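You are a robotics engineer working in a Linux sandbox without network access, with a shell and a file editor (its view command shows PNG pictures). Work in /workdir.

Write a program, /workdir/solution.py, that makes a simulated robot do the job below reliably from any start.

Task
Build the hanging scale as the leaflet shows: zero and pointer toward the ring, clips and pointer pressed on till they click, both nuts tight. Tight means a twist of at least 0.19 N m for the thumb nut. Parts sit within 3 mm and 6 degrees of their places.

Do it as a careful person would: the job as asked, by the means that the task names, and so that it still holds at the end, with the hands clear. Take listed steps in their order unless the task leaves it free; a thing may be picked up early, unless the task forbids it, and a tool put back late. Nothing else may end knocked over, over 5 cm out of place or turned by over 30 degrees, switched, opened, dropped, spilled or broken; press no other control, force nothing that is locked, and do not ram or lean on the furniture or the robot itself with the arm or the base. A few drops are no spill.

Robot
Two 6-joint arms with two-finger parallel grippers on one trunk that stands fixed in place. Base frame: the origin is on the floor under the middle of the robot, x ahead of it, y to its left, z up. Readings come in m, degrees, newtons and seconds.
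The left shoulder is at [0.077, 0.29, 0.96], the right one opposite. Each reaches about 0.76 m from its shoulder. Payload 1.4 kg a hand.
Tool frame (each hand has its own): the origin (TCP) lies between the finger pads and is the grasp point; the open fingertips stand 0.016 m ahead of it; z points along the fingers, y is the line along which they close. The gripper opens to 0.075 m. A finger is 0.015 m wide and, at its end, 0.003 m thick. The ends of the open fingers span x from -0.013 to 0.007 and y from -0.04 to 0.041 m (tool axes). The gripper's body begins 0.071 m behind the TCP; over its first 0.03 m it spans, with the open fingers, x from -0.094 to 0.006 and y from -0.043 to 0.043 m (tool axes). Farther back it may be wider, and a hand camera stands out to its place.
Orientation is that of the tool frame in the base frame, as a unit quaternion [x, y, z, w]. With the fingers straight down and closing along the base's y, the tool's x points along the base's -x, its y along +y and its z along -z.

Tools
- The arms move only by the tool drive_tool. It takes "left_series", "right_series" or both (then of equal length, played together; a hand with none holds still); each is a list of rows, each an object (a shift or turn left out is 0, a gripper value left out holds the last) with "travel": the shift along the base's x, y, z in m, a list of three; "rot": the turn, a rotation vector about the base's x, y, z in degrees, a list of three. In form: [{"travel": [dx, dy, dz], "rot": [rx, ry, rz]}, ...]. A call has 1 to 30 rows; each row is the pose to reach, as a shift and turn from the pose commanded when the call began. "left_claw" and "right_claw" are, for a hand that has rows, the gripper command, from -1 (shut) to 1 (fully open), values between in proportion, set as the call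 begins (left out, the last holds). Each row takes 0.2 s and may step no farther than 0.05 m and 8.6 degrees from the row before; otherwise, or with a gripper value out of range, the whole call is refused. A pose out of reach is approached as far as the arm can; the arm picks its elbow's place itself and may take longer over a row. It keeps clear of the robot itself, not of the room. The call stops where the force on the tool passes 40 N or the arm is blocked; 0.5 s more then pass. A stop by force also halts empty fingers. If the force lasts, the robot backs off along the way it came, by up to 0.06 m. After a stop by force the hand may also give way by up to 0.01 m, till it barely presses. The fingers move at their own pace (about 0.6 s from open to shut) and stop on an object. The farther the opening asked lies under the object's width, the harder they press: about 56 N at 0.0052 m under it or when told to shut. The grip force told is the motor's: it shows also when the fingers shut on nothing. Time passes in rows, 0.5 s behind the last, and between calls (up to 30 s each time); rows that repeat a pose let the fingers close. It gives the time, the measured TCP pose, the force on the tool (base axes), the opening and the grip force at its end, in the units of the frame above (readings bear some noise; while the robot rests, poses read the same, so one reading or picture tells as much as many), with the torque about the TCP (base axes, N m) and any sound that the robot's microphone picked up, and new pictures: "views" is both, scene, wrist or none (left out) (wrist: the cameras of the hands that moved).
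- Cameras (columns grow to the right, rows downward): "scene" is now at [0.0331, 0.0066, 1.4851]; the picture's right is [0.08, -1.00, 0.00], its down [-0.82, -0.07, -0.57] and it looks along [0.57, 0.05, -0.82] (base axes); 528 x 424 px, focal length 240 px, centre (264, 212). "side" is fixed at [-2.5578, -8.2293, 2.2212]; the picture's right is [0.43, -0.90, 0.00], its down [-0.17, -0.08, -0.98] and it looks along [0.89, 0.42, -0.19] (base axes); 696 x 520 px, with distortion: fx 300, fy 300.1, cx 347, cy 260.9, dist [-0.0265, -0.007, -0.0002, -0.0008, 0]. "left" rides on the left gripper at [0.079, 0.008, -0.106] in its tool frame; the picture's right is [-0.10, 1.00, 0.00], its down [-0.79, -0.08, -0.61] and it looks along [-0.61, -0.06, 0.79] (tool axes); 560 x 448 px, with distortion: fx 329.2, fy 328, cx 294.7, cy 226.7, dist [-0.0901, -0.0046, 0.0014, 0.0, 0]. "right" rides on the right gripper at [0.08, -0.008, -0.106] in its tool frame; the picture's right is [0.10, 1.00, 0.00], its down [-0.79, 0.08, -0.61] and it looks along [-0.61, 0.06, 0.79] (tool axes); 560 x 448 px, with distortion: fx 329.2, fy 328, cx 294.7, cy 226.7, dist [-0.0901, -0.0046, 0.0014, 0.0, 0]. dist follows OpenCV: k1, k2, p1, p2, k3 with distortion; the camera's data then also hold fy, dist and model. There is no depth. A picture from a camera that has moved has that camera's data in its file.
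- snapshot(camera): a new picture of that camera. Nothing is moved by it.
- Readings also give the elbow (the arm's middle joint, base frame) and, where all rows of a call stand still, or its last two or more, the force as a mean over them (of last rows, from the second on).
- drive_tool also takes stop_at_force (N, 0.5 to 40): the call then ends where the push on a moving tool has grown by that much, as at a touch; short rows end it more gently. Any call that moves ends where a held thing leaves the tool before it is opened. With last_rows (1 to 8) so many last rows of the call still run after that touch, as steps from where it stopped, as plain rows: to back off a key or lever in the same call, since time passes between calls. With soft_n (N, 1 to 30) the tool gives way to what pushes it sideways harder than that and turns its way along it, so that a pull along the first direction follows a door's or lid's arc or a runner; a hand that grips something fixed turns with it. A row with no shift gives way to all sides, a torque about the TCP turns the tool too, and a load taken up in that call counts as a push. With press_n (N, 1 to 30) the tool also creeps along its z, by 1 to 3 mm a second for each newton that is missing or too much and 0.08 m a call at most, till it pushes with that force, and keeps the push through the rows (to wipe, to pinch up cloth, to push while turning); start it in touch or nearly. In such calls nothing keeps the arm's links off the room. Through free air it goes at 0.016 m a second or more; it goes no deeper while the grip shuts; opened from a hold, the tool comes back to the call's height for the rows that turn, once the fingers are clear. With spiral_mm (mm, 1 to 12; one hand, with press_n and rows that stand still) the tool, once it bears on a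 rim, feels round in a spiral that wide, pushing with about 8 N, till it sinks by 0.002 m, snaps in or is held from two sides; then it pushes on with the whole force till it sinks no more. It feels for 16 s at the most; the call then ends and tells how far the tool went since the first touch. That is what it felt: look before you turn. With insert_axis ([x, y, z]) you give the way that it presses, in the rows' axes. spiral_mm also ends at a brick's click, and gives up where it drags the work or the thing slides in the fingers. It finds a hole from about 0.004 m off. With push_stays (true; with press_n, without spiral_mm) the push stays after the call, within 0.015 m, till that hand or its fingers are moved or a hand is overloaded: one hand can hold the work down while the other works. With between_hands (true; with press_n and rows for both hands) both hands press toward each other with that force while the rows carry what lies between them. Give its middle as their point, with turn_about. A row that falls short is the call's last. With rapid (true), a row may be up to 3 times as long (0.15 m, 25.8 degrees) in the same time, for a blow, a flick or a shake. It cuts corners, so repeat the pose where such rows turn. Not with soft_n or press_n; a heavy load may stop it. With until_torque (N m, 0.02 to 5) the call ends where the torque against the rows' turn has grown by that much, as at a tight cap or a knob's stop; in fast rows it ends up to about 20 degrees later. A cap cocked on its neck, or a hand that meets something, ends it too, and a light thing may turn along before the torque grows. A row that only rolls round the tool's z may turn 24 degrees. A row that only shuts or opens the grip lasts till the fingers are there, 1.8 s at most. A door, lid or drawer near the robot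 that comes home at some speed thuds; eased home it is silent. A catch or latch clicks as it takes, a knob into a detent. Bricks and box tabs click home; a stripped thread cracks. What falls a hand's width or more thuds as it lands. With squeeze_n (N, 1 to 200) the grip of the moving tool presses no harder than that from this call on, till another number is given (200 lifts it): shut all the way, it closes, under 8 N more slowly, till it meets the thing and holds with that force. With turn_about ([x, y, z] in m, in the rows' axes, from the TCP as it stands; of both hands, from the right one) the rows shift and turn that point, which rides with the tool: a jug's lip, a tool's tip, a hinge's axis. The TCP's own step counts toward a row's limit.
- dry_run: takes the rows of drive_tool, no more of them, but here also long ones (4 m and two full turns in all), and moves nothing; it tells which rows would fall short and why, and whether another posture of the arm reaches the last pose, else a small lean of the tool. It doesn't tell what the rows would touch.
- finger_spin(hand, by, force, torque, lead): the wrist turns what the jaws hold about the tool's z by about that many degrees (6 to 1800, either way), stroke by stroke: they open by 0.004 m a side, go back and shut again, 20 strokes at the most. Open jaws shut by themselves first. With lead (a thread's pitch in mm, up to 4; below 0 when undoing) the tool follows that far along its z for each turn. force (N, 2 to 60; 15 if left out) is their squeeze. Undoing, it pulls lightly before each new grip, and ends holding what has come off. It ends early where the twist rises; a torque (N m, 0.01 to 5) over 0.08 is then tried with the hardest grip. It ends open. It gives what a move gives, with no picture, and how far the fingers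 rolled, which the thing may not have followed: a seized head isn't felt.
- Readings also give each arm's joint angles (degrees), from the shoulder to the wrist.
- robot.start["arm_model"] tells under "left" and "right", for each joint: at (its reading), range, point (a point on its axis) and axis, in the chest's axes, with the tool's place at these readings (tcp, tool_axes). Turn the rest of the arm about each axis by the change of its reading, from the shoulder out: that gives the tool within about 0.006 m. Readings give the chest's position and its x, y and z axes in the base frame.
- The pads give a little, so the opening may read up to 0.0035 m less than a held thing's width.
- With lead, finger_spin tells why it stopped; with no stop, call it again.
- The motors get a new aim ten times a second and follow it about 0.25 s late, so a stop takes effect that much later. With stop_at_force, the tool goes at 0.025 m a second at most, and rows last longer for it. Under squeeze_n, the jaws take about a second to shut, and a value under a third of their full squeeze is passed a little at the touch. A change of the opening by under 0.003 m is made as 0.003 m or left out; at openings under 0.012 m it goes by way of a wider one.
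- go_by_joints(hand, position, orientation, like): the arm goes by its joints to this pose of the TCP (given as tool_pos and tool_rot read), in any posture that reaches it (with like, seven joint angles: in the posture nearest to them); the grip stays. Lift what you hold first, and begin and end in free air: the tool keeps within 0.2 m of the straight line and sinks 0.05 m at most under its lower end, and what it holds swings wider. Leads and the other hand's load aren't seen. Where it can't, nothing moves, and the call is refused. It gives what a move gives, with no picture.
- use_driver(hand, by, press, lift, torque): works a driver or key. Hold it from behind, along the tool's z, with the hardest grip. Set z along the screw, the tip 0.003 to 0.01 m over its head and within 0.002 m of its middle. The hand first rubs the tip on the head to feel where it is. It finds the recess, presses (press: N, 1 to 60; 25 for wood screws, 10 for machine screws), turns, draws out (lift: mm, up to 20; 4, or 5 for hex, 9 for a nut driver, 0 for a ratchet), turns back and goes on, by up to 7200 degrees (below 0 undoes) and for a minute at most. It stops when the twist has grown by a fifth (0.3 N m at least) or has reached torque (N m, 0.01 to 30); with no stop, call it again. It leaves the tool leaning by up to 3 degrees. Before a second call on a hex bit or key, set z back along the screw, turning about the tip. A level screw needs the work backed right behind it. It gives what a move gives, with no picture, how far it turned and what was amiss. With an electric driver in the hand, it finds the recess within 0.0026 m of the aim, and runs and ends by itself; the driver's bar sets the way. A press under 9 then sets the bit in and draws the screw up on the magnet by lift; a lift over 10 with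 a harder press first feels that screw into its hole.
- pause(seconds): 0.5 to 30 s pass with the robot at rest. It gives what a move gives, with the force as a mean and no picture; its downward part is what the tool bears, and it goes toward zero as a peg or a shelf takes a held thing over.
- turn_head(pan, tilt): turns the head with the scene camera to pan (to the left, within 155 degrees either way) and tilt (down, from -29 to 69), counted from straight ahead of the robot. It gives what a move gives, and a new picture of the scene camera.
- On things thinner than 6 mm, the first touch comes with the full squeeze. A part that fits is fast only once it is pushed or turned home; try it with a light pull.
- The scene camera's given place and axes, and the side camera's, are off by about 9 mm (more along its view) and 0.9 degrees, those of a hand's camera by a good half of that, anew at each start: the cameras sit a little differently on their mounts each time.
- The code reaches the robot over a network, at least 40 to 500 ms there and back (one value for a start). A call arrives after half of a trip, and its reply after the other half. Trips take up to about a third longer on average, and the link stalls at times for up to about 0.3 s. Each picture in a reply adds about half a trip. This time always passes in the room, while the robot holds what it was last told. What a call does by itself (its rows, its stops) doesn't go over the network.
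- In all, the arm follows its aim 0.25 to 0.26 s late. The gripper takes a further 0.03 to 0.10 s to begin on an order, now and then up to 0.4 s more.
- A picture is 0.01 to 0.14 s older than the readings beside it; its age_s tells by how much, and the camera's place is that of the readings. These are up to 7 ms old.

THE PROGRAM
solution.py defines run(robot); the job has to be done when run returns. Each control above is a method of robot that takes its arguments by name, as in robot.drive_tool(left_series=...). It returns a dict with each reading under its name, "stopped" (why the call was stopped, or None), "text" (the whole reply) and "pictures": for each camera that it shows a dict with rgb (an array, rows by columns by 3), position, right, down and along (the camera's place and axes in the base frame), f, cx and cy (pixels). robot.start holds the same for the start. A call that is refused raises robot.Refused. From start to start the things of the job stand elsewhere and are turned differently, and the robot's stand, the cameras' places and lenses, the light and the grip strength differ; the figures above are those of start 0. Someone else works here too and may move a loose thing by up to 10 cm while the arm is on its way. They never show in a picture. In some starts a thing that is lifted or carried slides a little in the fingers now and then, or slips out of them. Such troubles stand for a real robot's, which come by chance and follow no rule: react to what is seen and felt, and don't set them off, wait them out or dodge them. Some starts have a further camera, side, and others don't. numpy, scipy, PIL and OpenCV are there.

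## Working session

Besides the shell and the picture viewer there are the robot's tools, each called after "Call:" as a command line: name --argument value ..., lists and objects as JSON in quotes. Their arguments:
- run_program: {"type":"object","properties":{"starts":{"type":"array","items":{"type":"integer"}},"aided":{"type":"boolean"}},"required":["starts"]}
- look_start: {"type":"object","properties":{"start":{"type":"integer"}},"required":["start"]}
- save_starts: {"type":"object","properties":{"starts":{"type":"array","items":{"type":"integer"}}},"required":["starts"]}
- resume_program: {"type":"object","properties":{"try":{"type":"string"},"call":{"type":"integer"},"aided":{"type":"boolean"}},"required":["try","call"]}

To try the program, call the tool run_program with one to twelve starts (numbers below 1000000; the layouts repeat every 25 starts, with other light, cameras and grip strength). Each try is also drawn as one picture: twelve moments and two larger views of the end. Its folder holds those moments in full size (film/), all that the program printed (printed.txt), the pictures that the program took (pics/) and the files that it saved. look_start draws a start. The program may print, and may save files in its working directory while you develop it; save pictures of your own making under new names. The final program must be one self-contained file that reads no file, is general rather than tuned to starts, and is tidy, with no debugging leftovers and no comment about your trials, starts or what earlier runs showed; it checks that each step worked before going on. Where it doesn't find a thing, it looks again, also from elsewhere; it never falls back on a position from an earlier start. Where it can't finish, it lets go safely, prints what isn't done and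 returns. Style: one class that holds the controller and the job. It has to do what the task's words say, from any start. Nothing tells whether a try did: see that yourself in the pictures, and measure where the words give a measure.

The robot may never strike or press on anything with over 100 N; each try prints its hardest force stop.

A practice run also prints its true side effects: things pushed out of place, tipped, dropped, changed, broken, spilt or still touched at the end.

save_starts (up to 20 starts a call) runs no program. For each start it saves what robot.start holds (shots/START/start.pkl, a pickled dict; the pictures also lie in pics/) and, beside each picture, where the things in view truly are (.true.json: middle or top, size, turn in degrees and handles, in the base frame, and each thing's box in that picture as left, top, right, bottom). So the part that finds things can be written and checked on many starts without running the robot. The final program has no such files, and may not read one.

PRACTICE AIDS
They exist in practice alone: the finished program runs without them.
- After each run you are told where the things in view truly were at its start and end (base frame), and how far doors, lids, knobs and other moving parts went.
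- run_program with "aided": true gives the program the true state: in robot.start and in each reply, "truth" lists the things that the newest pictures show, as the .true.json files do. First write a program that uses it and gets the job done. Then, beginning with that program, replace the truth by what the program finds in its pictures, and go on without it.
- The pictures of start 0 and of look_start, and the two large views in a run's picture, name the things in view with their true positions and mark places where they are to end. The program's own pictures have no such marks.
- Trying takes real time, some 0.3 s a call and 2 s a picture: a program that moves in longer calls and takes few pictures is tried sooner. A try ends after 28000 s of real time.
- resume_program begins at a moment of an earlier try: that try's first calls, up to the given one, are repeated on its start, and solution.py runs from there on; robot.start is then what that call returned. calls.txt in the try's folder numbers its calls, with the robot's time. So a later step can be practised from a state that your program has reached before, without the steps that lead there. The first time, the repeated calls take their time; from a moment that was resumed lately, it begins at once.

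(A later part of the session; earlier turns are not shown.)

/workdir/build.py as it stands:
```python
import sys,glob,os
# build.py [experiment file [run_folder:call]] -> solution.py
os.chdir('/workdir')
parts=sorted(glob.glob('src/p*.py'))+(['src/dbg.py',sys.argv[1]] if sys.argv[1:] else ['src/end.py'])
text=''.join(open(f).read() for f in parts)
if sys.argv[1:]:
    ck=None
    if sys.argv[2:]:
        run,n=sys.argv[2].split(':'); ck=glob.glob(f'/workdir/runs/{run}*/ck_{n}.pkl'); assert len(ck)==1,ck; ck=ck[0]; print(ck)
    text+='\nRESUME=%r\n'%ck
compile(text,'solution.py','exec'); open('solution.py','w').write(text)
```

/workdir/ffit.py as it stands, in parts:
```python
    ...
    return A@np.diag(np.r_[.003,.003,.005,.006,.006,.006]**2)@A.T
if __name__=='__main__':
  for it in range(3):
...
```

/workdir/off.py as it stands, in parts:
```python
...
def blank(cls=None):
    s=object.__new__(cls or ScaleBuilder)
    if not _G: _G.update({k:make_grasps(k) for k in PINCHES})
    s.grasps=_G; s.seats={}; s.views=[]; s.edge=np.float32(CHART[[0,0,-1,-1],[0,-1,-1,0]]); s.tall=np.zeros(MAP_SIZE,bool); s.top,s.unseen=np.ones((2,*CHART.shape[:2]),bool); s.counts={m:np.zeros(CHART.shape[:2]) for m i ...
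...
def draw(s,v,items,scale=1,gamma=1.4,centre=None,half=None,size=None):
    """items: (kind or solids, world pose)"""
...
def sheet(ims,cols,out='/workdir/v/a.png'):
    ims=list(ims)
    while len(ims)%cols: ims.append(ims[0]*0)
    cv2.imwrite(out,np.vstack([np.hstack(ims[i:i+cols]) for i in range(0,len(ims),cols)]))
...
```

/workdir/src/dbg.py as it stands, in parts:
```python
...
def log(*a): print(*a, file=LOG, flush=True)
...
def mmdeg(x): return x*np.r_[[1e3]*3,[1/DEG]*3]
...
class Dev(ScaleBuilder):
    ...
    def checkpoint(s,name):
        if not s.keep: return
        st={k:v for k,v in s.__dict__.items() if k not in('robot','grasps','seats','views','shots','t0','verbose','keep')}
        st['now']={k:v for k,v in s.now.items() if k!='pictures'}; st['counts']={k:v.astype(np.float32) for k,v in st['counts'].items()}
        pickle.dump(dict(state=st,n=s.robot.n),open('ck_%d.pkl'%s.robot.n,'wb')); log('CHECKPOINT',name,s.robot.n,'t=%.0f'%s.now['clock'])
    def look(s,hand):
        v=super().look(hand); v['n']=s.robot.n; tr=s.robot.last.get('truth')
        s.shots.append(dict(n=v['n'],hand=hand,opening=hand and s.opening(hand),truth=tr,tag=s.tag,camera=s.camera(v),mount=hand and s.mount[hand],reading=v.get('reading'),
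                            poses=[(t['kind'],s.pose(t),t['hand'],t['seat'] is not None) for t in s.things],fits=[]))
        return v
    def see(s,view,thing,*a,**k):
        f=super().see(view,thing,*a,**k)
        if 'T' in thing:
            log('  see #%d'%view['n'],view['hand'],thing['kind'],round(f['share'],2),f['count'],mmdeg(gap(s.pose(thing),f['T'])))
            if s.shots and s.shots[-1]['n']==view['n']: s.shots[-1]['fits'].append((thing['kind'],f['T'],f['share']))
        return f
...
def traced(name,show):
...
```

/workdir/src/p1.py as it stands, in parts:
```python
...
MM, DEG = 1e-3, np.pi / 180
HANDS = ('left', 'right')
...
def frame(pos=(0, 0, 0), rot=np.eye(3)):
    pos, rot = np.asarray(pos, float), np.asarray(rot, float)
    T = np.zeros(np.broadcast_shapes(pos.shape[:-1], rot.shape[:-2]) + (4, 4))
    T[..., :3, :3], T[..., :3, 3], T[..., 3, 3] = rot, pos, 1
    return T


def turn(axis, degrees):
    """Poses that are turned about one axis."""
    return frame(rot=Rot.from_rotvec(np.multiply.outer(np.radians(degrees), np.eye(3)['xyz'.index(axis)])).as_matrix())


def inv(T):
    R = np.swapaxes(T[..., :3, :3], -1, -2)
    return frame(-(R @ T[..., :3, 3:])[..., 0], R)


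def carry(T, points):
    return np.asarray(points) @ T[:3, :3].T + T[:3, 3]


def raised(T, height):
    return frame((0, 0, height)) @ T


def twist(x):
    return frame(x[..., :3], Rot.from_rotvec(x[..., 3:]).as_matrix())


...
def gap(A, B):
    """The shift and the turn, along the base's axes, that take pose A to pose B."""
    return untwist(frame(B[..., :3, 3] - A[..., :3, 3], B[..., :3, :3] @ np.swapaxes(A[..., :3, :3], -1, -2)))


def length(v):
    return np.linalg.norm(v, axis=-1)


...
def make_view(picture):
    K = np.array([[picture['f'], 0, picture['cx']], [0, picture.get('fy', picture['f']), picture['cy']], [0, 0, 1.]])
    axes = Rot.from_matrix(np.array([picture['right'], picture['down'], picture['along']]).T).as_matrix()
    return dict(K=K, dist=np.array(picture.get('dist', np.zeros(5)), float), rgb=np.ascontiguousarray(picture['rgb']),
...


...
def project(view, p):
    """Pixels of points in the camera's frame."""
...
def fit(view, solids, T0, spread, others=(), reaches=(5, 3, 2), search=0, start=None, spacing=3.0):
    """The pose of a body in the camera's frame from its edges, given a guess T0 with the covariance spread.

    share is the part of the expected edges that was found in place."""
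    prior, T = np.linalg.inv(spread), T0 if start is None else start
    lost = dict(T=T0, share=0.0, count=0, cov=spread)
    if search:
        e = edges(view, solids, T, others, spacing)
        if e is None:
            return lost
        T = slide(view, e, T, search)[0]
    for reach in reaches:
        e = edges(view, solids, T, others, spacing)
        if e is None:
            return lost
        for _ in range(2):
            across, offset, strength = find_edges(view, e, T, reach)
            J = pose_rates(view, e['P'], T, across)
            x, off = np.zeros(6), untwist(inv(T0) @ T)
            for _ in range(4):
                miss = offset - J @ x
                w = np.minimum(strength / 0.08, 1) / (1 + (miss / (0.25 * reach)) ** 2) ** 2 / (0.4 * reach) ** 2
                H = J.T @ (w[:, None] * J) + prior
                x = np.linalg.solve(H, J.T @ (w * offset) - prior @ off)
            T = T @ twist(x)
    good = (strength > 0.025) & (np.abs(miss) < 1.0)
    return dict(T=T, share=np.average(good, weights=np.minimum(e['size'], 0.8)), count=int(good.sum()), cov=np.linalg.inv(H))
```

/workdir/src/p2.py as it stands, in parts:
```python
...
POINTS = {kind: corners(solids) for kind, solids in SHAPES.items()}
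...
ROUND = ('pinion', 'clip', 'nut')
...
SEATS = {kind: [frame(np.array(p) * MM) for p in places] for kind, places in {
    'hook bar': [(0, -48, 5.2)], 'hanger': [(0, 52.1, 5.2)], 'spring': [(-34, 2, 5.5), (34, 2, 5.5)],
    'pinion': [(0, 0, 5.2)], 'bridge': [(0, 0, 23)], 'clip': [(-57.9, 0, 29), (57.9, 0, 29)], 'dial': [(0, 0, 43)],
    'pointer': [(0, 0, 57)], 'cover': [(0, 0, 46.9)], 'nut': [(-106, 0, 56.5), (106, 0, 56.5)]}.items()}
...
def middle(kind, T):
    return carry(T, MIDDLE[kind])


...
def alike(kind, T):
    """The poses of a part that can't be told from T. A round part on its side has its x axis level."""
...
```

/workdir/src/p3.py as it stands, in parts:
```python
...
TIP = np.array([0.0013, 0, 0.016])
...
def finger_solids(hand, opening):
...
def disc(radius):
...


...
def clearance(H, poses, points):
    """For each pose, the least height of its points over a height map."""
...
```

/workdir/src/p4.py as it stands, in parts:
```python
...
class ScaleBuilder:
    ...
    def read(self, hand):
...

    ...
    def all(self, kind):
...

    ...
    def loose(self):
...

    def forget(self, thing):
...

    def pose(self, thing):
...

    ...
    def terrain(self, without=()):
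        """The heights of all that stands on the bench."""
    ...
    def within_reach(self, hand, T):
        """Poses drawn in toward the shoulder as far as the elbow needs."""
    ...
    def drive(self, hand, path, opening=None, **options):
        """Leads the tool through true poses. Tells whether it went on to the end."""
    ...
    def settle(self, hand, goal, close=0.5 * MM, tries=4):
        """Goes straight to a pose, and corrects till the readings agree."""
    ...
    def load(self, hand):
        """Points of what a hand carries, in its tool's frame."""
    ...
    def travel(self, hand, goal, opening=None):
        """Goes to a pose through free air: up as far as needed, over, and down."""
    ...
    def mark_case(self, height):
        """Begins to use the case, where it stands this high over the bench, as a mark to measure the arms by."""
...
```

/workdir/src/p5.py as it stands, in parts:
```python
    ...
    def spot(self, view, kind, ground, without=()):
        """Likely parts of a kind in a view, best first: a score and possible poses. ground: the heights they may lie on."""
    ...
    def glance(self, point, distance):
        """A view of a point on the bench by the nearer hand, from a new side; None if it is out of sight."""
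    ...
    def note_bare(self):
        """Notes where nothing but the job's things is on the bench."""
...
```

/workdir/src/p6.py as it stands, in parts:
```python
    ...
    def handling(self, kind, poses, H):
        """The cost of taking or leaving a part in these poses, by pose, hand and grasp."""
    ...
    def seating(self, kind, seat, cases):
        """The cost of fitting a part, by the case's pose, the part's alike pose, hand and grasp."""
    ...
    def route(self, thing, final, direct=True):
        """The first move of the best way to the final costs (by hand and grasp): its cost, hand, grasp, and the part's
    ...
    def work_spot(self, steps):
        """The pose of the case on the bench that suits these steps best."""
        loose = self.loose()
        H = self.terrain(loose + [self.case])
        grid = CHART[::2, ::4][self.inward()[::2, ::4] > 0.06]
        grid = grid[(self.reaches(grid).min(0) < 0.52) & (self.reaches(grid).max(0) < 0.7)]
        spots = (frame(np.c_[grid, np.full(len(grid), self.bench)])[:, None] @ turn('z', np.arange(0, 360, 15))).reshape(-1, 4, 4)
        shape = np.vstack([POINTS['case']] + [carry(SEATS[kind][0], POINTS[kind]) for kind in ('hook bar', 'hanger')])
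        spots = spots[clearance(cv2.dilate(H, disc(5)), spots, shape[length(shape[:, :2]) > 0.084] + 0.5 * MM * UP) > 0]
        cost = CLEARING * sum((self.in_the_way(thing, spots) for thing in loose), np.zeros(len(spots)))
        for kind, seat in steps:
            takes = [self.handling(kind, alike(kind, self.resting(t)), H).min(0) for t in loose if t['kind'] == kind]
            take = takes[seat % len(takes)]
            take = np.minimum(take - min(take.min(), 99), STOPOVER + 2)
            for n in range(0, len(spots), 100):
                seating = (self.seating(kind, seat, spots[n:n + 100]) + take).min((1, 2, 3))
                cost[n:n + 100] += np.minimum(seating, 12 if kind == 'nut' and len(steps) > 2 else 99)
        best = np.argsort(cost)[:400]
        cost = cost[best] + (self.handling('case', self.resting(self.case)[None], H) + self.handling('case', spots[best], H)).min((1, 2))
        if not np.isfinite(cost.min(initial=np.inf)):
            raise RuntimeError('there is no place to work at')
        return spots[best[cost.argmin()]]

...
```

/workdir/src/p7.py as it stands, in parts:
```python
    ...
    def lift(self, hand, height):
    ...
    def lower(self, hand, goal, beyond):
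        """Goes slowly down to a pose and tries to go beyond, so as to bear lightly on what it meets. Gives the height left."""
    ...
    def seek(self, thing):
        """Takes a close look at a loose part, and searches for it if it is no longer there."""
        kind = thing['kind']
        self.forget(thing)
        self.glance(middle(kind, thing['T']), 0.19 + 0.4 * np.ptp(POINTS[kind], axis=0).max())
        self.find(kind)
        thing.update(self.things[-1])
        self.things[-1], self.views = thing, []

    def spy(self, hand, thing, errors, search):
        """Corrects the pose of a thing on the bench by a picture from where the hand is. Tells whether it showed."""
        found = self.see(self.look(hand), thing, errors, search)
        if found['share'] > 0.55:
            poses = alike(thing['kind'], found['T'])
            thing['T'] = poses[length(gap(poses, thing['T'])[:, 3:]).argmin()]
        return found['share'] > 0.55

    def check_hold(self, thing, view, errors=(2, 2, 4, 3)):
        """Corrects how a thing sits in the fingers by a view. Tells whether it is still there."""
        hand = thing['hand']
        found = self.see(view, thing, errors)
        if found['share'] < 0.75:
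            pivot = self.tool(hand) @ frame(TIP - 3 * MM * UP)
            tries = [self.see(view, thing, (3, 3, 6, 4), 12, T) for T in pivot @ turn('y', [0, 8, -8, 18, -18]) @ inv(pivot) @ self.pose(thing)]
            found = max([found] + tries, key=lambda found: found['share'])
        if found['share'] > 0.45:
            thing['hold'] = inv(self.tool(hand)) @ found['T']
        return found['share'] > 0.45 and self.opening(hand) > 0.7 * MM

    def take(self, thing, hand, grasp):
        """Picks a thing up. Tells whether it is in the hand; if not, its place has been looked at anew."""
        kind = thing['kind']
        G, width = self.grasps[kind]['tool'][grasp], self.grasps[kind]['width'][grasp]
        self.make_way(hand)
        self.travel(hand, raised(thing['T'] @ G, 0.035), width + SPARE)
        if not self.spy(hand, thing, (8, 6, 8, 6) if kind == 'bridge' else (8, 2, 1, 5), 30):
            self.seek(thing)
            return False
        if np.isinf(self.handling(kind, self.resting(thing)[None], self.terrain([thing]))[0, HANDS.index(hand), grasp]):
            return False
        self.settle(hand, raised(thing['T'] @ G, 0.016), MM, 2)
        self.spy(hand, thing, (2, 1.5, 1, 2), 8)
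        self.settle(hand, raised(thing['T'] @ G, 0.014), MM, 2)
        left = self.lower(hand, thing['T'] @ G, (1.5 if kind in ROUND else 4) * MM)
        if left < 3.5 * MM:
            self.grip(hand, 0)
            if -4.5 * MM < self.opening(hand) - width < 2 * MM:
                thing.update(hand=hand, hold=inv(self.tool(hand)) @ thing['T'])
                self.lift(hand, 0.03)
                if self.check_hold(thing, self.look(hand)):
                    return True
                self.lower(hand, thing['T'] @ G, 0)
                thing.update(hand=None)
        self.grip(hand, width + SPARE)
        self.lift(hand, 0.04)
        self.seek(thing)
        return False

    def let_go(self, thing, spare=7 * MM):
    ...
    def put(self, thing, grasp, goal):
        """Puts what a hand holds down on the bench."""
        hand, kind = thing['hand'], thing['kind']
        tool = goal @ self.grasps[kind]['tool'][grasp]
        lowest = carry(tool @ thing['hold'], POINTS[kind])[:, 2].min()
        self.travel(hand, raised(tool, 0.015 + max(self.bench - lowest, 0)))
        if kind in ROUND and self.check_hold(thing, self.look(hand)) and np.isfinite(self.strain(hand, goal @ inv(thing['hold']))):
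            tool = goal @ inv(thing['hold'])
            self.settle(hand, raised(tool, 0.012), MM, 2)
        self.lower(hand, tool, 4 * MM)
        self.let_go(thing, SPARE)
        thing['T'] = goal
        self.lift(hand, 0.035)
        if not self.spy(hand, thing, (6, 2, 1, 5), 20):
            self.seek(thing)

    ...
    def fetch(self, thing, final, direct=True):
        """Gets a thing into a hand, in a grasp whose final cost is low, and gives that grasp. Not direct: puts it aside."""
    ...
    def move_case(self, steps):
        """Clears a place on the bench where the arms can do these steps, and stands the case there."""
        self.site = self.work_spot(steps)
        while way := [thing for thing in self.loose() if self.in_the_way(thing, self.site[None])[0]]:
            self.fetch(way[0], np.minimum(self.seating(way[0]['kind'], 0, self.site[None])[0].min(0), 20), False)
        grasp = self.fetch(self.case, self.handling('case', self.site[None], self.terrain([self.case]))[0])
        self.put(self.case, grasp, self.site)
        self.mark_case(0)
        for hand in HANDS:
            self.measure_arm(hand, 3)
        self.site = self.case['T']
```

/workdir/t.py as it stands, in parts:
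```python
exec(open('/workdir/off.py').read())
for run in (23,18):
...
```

View /workdir/runs/019_start0/film.png

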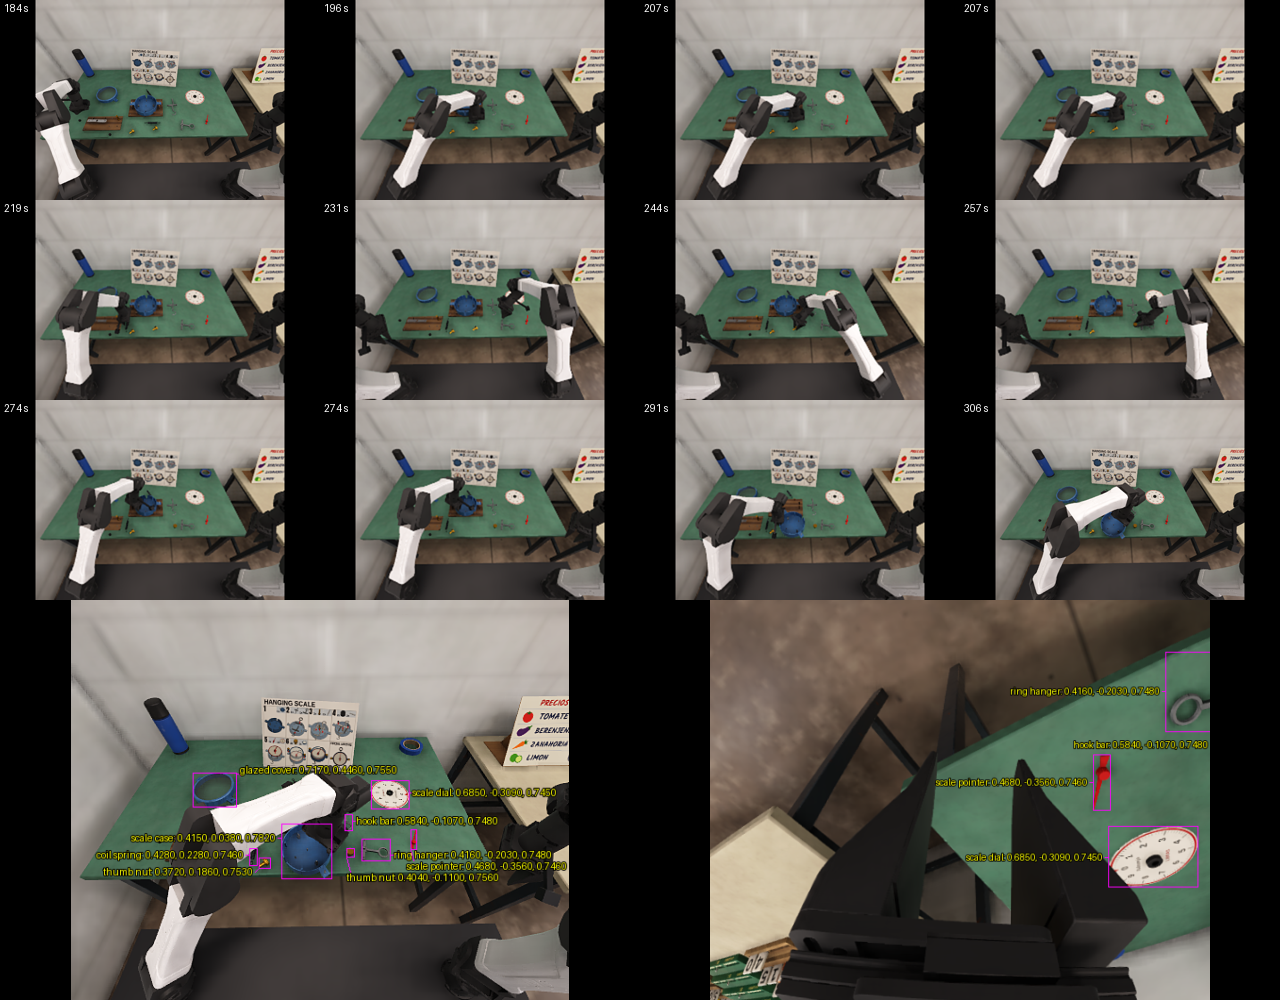

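```bash
cd /workdir && cat > ov.py <<'E'
# ov.py RUN cols size n[:kind[:half]] ...  -> v/a.png : pictures of a run with the fitted (yellow) and other (magenta..) outlines
import sys
exec(open('/workdir/off.py').read())
def shot(run,n):
    d=glob.glob(f'/workdir/runs/{run}*')[0]; S=pickle.load(open(d+'/shots.pkl','rb')); m=[x for x in S if x['n']==n][0]
    fs=sorted(glob.glob(d+'/pics/*.png')); fs=[f for f in fs if not os.path.basename(f).startswith('000')]
    fs.sort(key=lambda f:int(os.path.basename(f).split('_')[0])); cand=[f for f in fs if int(os.path.basename(f).split('_')[0])==n]
    f=cand[0] if cand and len(fs)!=len(S) else fs[[x['n'] for x in S].index(n)]
    j=json.load(open(f[:-4]+'.json')); j['rgb']=cv2.imread(f)[...,::-1]; v=make_view(j); v.update(m); v['fingers']=finger_solids(m['hand'],m['opening']); return v
if __name__=='__main__':
    run,cols,size=sys.argv[1],int(sys.argv[2]),int(sys.argv[3]); ims=[]
    for a in sys.argv[4:]:
        a=a.split(':'); v=shot(run,int(a[0])); s=blank(); s.mount={v['hand']:v['mount']}
        best={}
        for k,T,sh in v['fits']:
            if sh>=best.get(k,(0,0))[1]-1e-9: best[k]=(T,sh)
        items=[(k,T) for k,(T,sh) in best.items()]
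        if len(a)>1 and a[1]: items=[i for i in items if i[0]==a[1]]+[i for i in items if i[0]!=a[1]] if a[1]!='-' else []
        if 'case' in best and items:
            C=[T for k,T,h,se in v['poses'] if k=='case'][0]; items+=[(k,best['case'][0]@inv(C)@T) for k,T,h,se in v['poses'] if se]
        if len(a)>2: im=draw(s,v,items,size=size,centre=(float(a[3]),float(a[4])) if len(a)>3 else project(v,carry(inv(v['mount']),TIP)),half=int(a[2]),gamma=1.6)
        else: im=draw(s,v,items,size=size,centre=(280,224),half=280,gamma=1.6)
        cv2.putText(im,a[0],(4,14),0,.5,(0,255,255)); ims.append(im)
    sheet(ims,cols)
E
ls runs/019*/pics | head; cat runs/019*/pics/*3_left.json | head -c 600; python ov.py 019 2 560 119 125 131 107
```

```text
099_left.json
099_left.png
103_left.json
103_left.png
105_left.json
105_left.png
112_left.json
112_left.png
120_left.json
120_left.png
{"position": [0.4465, 0.1398, 0.8829], "right": [0.9952, -0.0923, 0.0324], "down": [-0.0854, -0.6571, 0.749], "along": [-0.0479, -0.7481, -0.6618], "f": 329.2, "cx": 294.7, "cy": 226.7, "fy": 328.0, "dist": [-0.0901, -0.0046, 0.0014, 0.0, 0], "model": "radial", "age_s": 0.025}
```

View /workdir/v/a.png

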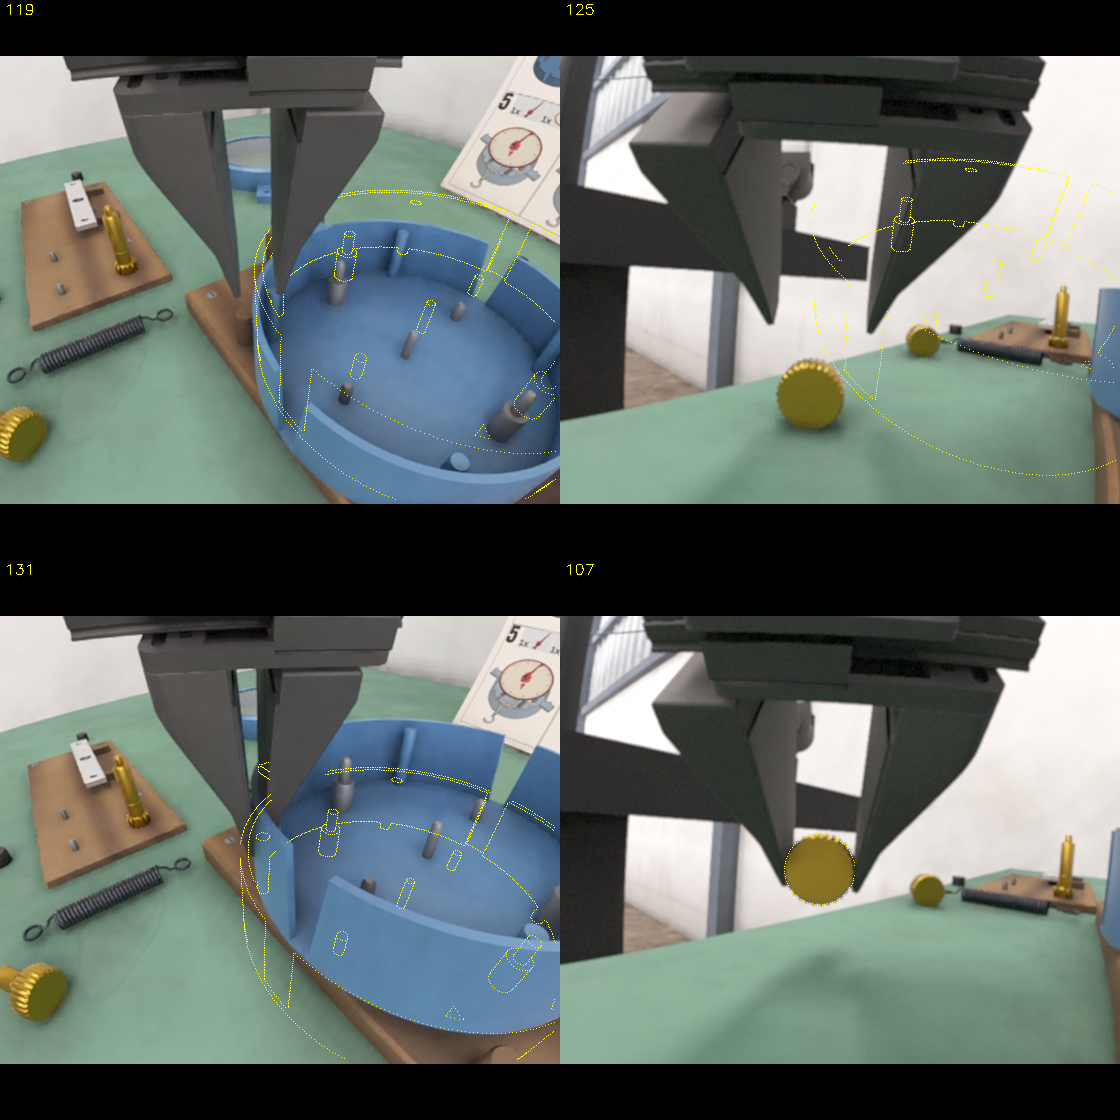

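```bash
cd /workdir && ls runs/019*/pics | grep png | tr '\n' ' '; echo; sed -n '70,78p;$p' runs/019*/calls.txt; python -c "
import pickle;print([x['n'] for x in pickle.load(open('/workdir/runs/019_start0/shots.pkl','rb'))])"; ls runs/017_start0/pics | grep png | tr '\n' ' '; grep snap runs/017_start0/calls.txt | cut -d' ' -f1 | tr '\n' ' '
```

```text
099_left.png 103_left.png 105_left.png 112_left.png 120_left.png 125_right.png 128_right.png 135_right.png 138_right.png 146_right.png 150_left.png 152_left.png 158_left.png 165_left.png 168_left.png 
70 179.9 s drive_tool
71 180.4 s snapshot
72 184.3 s drive_tool
73 184.8 s snapshot
74 196.3 s drive_tool
75 197.5 s drive_tool
76 197.9 s snapshot
77 199.5 s drive_tool
78 199.9 s snapshot
134 305.9 s snapshot
[76, 78, 84, 91, 95, 98, 104, 107, 114, 117, 119, 125, 131, 134]
000_left.png 000_right.png 000_scene.png 000_side.png 002_left.png 005_right.png 006_scene.png 007_scene.png 011_left.png 015_left.png 018_left.png 020_left.png 023_left.png 025_left.png 028_left.png 031_left.png 037_right.png 041_right.png 044_right.png 048_right.png 052_right.png 055_right.png 057_right.png 061_right.png 065_left.png 069_right.png 072_left.png 077_right.png 082_left.png 086_left.png 089_left.png 092_left.png 095_left.png 097_left.png 2 4 6 9 12 14 16 18 20 22 24 28 31 33 36 39 41 43 45 48 51 54 57 61 64 67 69 71 73 
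```

```bash
cd /workdir && python - <<'E'
s=open('ov.py').read()
s=s.replace("    f=cand[0] if cand and len(fs)!=len(S) else fs[[x['n'] for x in S].index(n)]","    fs=[f for f in fs]; f=fs[len(fs)-len(S)+[x['n'] for x in S].index(n)] if len(fs)>=len(S) else fs[[x['n'] for x in S].index(n)]")
open('ov.py','w').write(s)
E
python ov.py 019 2 500 119 125 131 107
```

```text
(no output)
```

View /workdir/v/a.png

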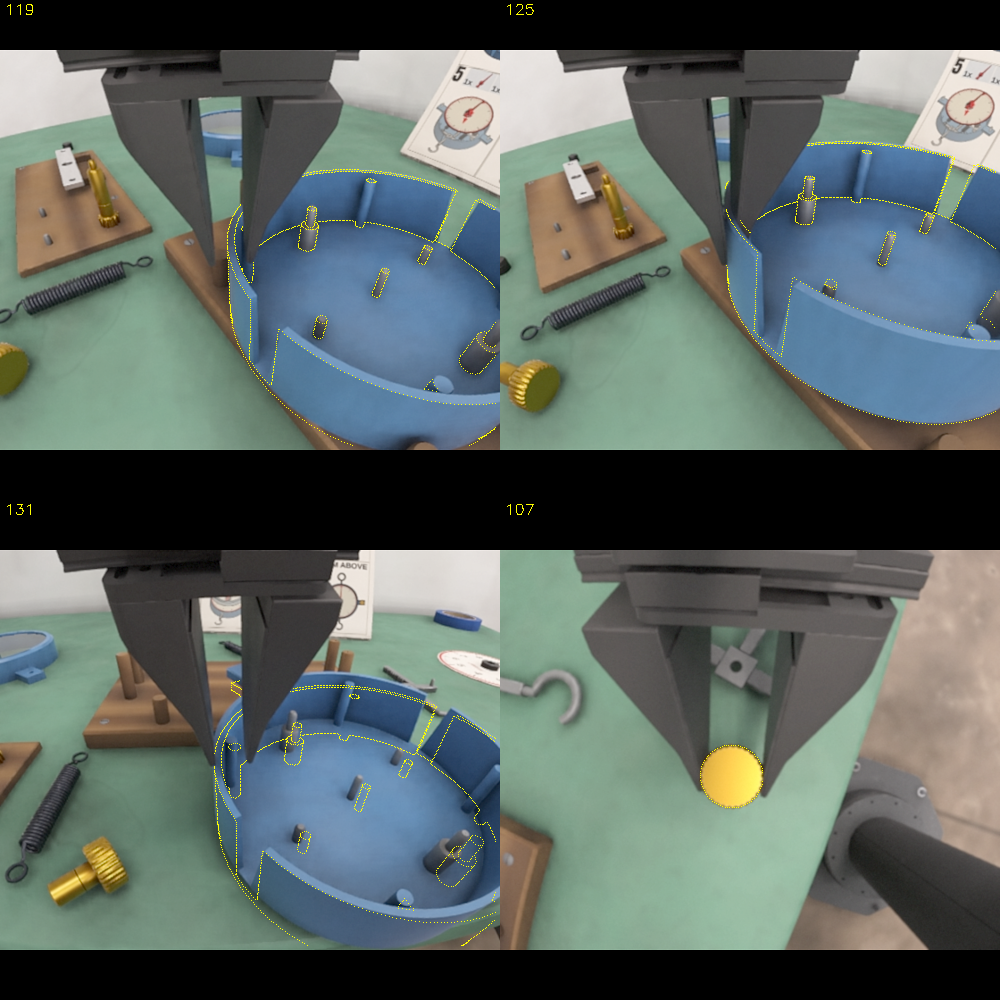

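```bash
cd /workdir && python ov.py 019 3 330 125:-:22:217:228 125:-:22:305:272 125:-:22:80:262 119:-:22:201:138 125:-:22:12:140 131:-:25:43:155
```

```text
(no output)
```

View /workdir/v/a.png

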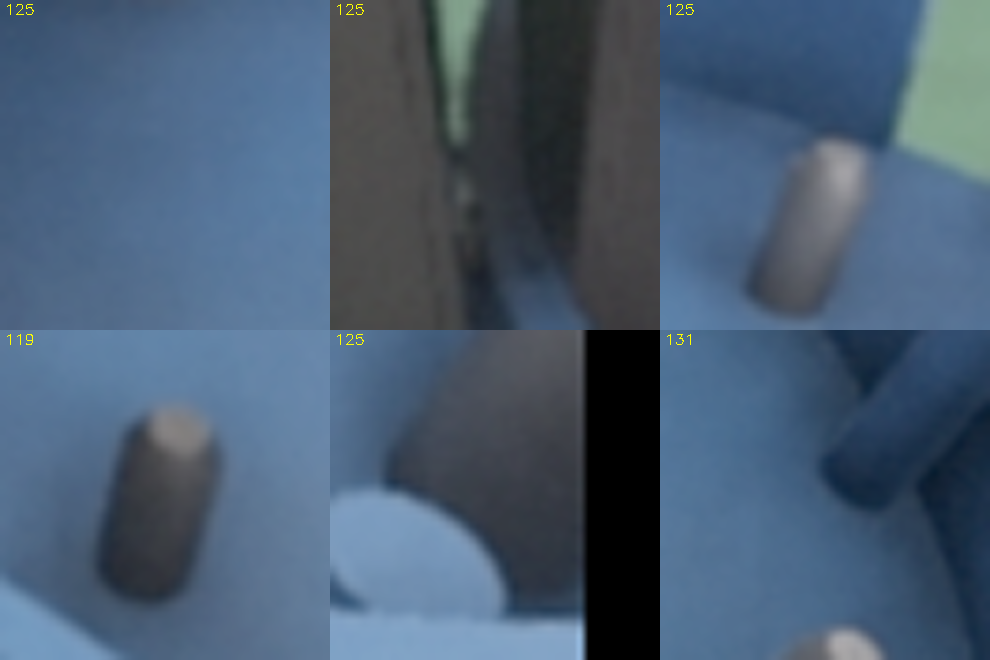

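```bash
cd /workdir && python - <<'E'
p='/workdir/src/p7.py'; s=open(p).read()
s=s.replace('''        kind = thing['kind']
        self.forget(thing)
''','''        kind = thing['kind']
        if kind == 'case':
            return self.seek_case()
        self.forget(thing)
''')
s=s.replace('''    def spy(self''','''    def seek_case(self):
        """Looks for the case about where it was, from above, and then from elsewhere."""
        case, ground = self.case, self.ground()
        for distance in (0.3, 0.36, 0.4, 0.33):
            view = self.glance(middle('case', case['T']), distance)
            guesses = [T for _, poses in self.spot(view, 'case', ground, [case])[:1] for T in poses[0] @ turn('z', [0, 180])] if view else []
            guesses = [case['T']] * bool(view) + [T for T in guesses if T[:3, 0] @ case['T'][:3, 0] > 0]
            fits = [self.see(view, case, (12, 12, 6, 8), 40, T @ turn('z', spin)) for T in guesses for spin in (0, 7, -7)]
            found = max(fits, key=lambda found: found['share'], default=dict(share=0))
            if found['share'] > 0.5:
                case['T'], self.views = found['T'], []
                return
        raise RuntimeError('the case is lost from sight')

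    def spy(self''')
s=s.replace("        if found['share'] > 0.55:\n            poses","        if found['share'] > 0.5:\n            poses").replace("return found['share'] > 0.55\n","return found['share'] > 0.5\n")
s=s.replace("(1.5 if kind in ROUND else 4) * MM","(1 if kind in ROUND + ('case', 'bridge') else 4) * MM")
a=s.index("        if kind in ROUND and self.check_hold"); b=s.index("        self.lower(hand, tool, 4 * MM)")
s=s[:a]+'''        if self.check_hold(thing, self.look(hand)):
            held = tool @ thing['hold']
            x = gap(held, goal) * (1 if kind in ROUND else (1, 1, 0, 0, 0, 1))
            better = frame(held[:3, 3]) @ twist(x) @ frame(-held[:3, 3]) @ tool
            tool = self.within_reach(hand, better)
            self.settle(hand, raised(tool, 0.012 + max(self.bench - lowest, 0)), MM, 2)
'''+s[b:]
a=s.index("        grasp = self.fetch(self.case"); b=s.index("        self.mark_case(0)")
s=s[:a]+'''        for _ in range(4):
            grasp = self.fetch(self.case, self.handling('case', self.site[None], self.terrain([self.case]))[0])
            self.put(self.case, grasp, self.site)
            x = gap(self.case['T'], self.site)
            if length(x[:2]) < 0.008 and length(x[3:5]) < 1.5 * DEG and abs(x[5]) < 5 * DEG:
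                break
        else:
            raise RuntimeError('the case could not be stood in its place')
'''+s[b:]
s=s.replace('''    def check_hold(self, thing, view, errors=(2, 2, 4, 3)):''','''    def check_hold(self, thing, view):''')
s=s.replace('''        found = self.see(view, thing, errors)
        if found['share'] < 0.75:''','''        found = self.see(view, thing, (1.5, 1, 1, 1) if thing['kind'] in ('clip', 'nut') else (2, 2, 4, 3))
        if found['share'] < 0.75:''')
open(p,'w').write(s)
p='/workdir/src/p6.py'; s=open(p).read()
s=s.replace("spots[clearance(cv2.dilate(H, disc(5)), spots","spots[clearance(cv2.dilate(H, disc(7)), spots")
open(p,'w').write(s)
p='/workdir/src/p2.py'; s=open(p).read()
s=s.replace('''
ORDER = ''','''# The heights in the case at which a part's foot meets what it goes over.
GATES = {'hook bar': [17.3], 'hanger': [17.3], 'spring': [14.5], 'pinion': [24.3], 'bridge': [58, 35.5], 'clip': [35.5],
         'dial': [58], 'pointer': [65.2], 'cover': [65.5], 'nut': [65.5]}
ORDER = ''')
open(p,'w').write(s)
E
cat > src/p8.py <<'E'

    # ------------------------------------------------------------ fitting the parts

    def check_case(self, view):
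        found = self.see(view, self.case, (3, 2, 0.5, 2))
        if found['share'] < 0.6:
            found = max(found, self.see(view, self.case, (6, 3, 1, 4), 25), key=lambda found: found['share'])
        if found['share'] > 0.35:
            self.case['T'] = found['T']
        return found['share'] > 0.35

    def aim(self, thing, seat, height, close):
        """Brings a held part to a height over its seat, by pictures that show both. Tells whether they did."""
        hand = thing['hand']
        for n in range(5):
            view = self.look(hand)
            if not (self.check_hold(thing, view) and self.check_case(view)):
                return False
            goal = raised(self.case['T'] @ seat, height)
            x = gap(self.pose(thing), goal)
            log('  aim', mmdeg(x))
            if length(x[:2]) < close and abs(x[2]) < 3 * close and length(x[3:]) < close / min(0.05, POINTS[thing['kind']][:, :2].max()):
                break
            self.settle(hand, goal @ inv(thing['hold']), 0.7 * close)
        return True

    def insert(self, thing, seat):
        """Lowers a held part onto its seat. Tells whether it got there."""
        hand, kind = thing['hand'], thing['kind']
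        heights = np.array(GATES[kind]) * MM - seat[2, 3]
        top = max(heights[0] + 0.01, 0.054 - seat[2, 3], 0.05 * (kind == 'bridge'))
        self.travel(hand, raised(self.case['T'] @ seat, top) @ inv(thing['hold']))
        if not self.aim(thing, seat, top, 1.5 * MM):
            return False
        for height, below in zip(heights, [*heights[1:] + 4 * MM, 0]):
            for attempt in range(3):
                self.settle(hand, raised(self.case['T'] @ seat, height + 4 * MM) @ inv(thing['hold']))
                if not self.aim(thing, seat, height + 4 * MM, 0.5 * MM):
                    return False
                left = self.lower(hand, raised(self.case['T'] @ seat, below) @ inv(thing['hold']), 0 if below else 4 * MM)
                view = self.look(hand)
                self.check_hold(thing, view), self.check_case(view)
                log('  at', mmdeg(gap(self.case['T'] @ seat, self.pose(thing))))
                if left < 0.6 * (height - below):
                    break
            else:
                return False
        return True

    def seat_of(self, kind, index):
        """Where a part is to go in the case. A spring goes by the pins of the two bars as they truly lie."""
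        seat = SEATS[kind][index]
        if kind == 'spring':
            a, b = [carry(self.all(bar)[0]['seat'], (seat[0, 3], 0, 0)) for bar in ('hook bar', 'hanger')]
            seat = frame((*(a + b)[:2] / 2, seat[2, 3])) @ turn('z', np.degrees(np.arctan2(a[0] - b[0], b[1] - a[1])))
        return seat

    def fit_part(self, kind, index):
        final = self.seating(kind, index, self.case['T'][None])[0]
        thing = min((t for t in self.loose() if t['kind'] == kind), key=lambda t: self.route(t, final.min(0))[0])
        grasp = self.fetch(thing, final.min(0))
        hand = thing['hand']
        seat = alike(kind, self.seat_of(kind, index))[final[:, HANDS.index(hand), grasp].argmin()]
        self.checkpoint('holding ' + kind)
        if not self.insert(thing, seat):
            raise RuntimeError('stuck')
        if kind in ('clip', 'pointer'):
            self.drive(hand, [self.tool(hand)] * 10, press_n=26, insert_axis=[0, 0, -1])
            self.drive(hand, [self.tool(hand)] * 8, press_n=3, insert_axis=[0, 0, -1])
        self.let_go(thing)
        self.lift(hand, 0.03)
        view = self.look(hand)
        self.check_case(view)
        found = self.see(view, thing, (1.5, 1.5, 1, 2))
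        thing['seat'] = inv(self.case['T']) @ found['T']
        log('SEATED', kind, mmdeg(gap(seat, thing['seat'])))
E
cat >> src/dbg.py <<'E'
for n in('fit_part',): traced(n,lambda s,*a,**k:a)
for n in('insert',): traced(n,lambda s,t,*a,**k:(t['kind'],))
E
cat > exp/move.py <<'E'
def experiment(s):
    s.note_bare()
    s.move_case(ORDER); s.checkpoint('moved')
    for k,i in ORDER[:3]:
        s.fit_part(k,i); s.checkpoint(k)
E
python build.py exp/move.py 017_start0:73
```

```text
/workdir/runs/017_start0/ck_73.pkl
```

Call:
resume_program --try "runs/017_start0" --call 73 --aided true

```text
start 0: the program ran to its end; ended at 1007 s after 426 calls; force stops 0; side effects: none; picture: runs/020_start0/film.png
truly, at the start (base frame, m): ring hanger middle [0.416, -0.203, 0.748], turned 169.0 degrees; hook bar middle [0.584, -0.107, 0.748], turned -85.0 degrees; coil spring middle [0.441, 0.048, 0.746], turned -1.0 degrees; coil spring middle [0.728, 0.085, 0.746], turned 120.0 degrees; brass pinion middle [0.47, 0.295, 0.778], turned -90.0 degrees; bearing bridge middle [0.456, 0.444, 0.76], turned -92.0 degrees; scale dial middle [0.685, -0.309, 0.745], turned 174.0 degrees; glazed cover middle [0.717, 0.446, 0.755], turned 55.0 degrees; scale pointer middle [0.468, -0.356, 0.746], turned -115.0 degrees; push clip middle [0.358, 0.332, 0.746], turned -82.0 degrees; thumb nut middle [0.372, 0.186, 0.753], turned 129.0 degrees; push clip middle [0.47, 0.582, 0.746], turned -164.0 degrees; thumb nut middle [0.392, 0.029, 0.753], turned 124.0 degrees; scale case middle [0.575, 0.1, 0.791], turned -90.0 degrees
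truly, at the end (base frame, m): ring hanger middle [0.416, -0.197, 0.748], turned 167.0 degrees; hook bar middle [0.369, 0.091, 0.752], turned -151.0 degrees; coil spring middle [0.428, 0.228, 0.746], turned 90.0 degrees; coil spring middle [0.728, 0.085, 0.746], turned 120.0 degrees; brass pinion middle [0.47, 0.295, 0.778], turned -90.0 degrees; bearing bridge middle [0.456, 0.444, 0.76], turned -92.0 degrees; scale dial middle [0.685, -0.309, 0.745], turned 174.0 degrees; glazed cover middle [0.717, 0.446, 0.755], turned 55.0 degrees; scale pointer middle [0.468, -0.356, 0.746], turned -115.0 degrees; thumb nut middle [0.372, 0.186, 0.753], turned 129.0 degrees; thumb nut middle [0.404, -0.11, 0.756], turned -74.0 degrees; scale case middle [0.4, 0.039, 0.773], turned -149.0 degrees
ERR RuntimeError('the hanger could not be picked up')
111 views, clock 1006 calls 499 cpu 36 MB 165
```

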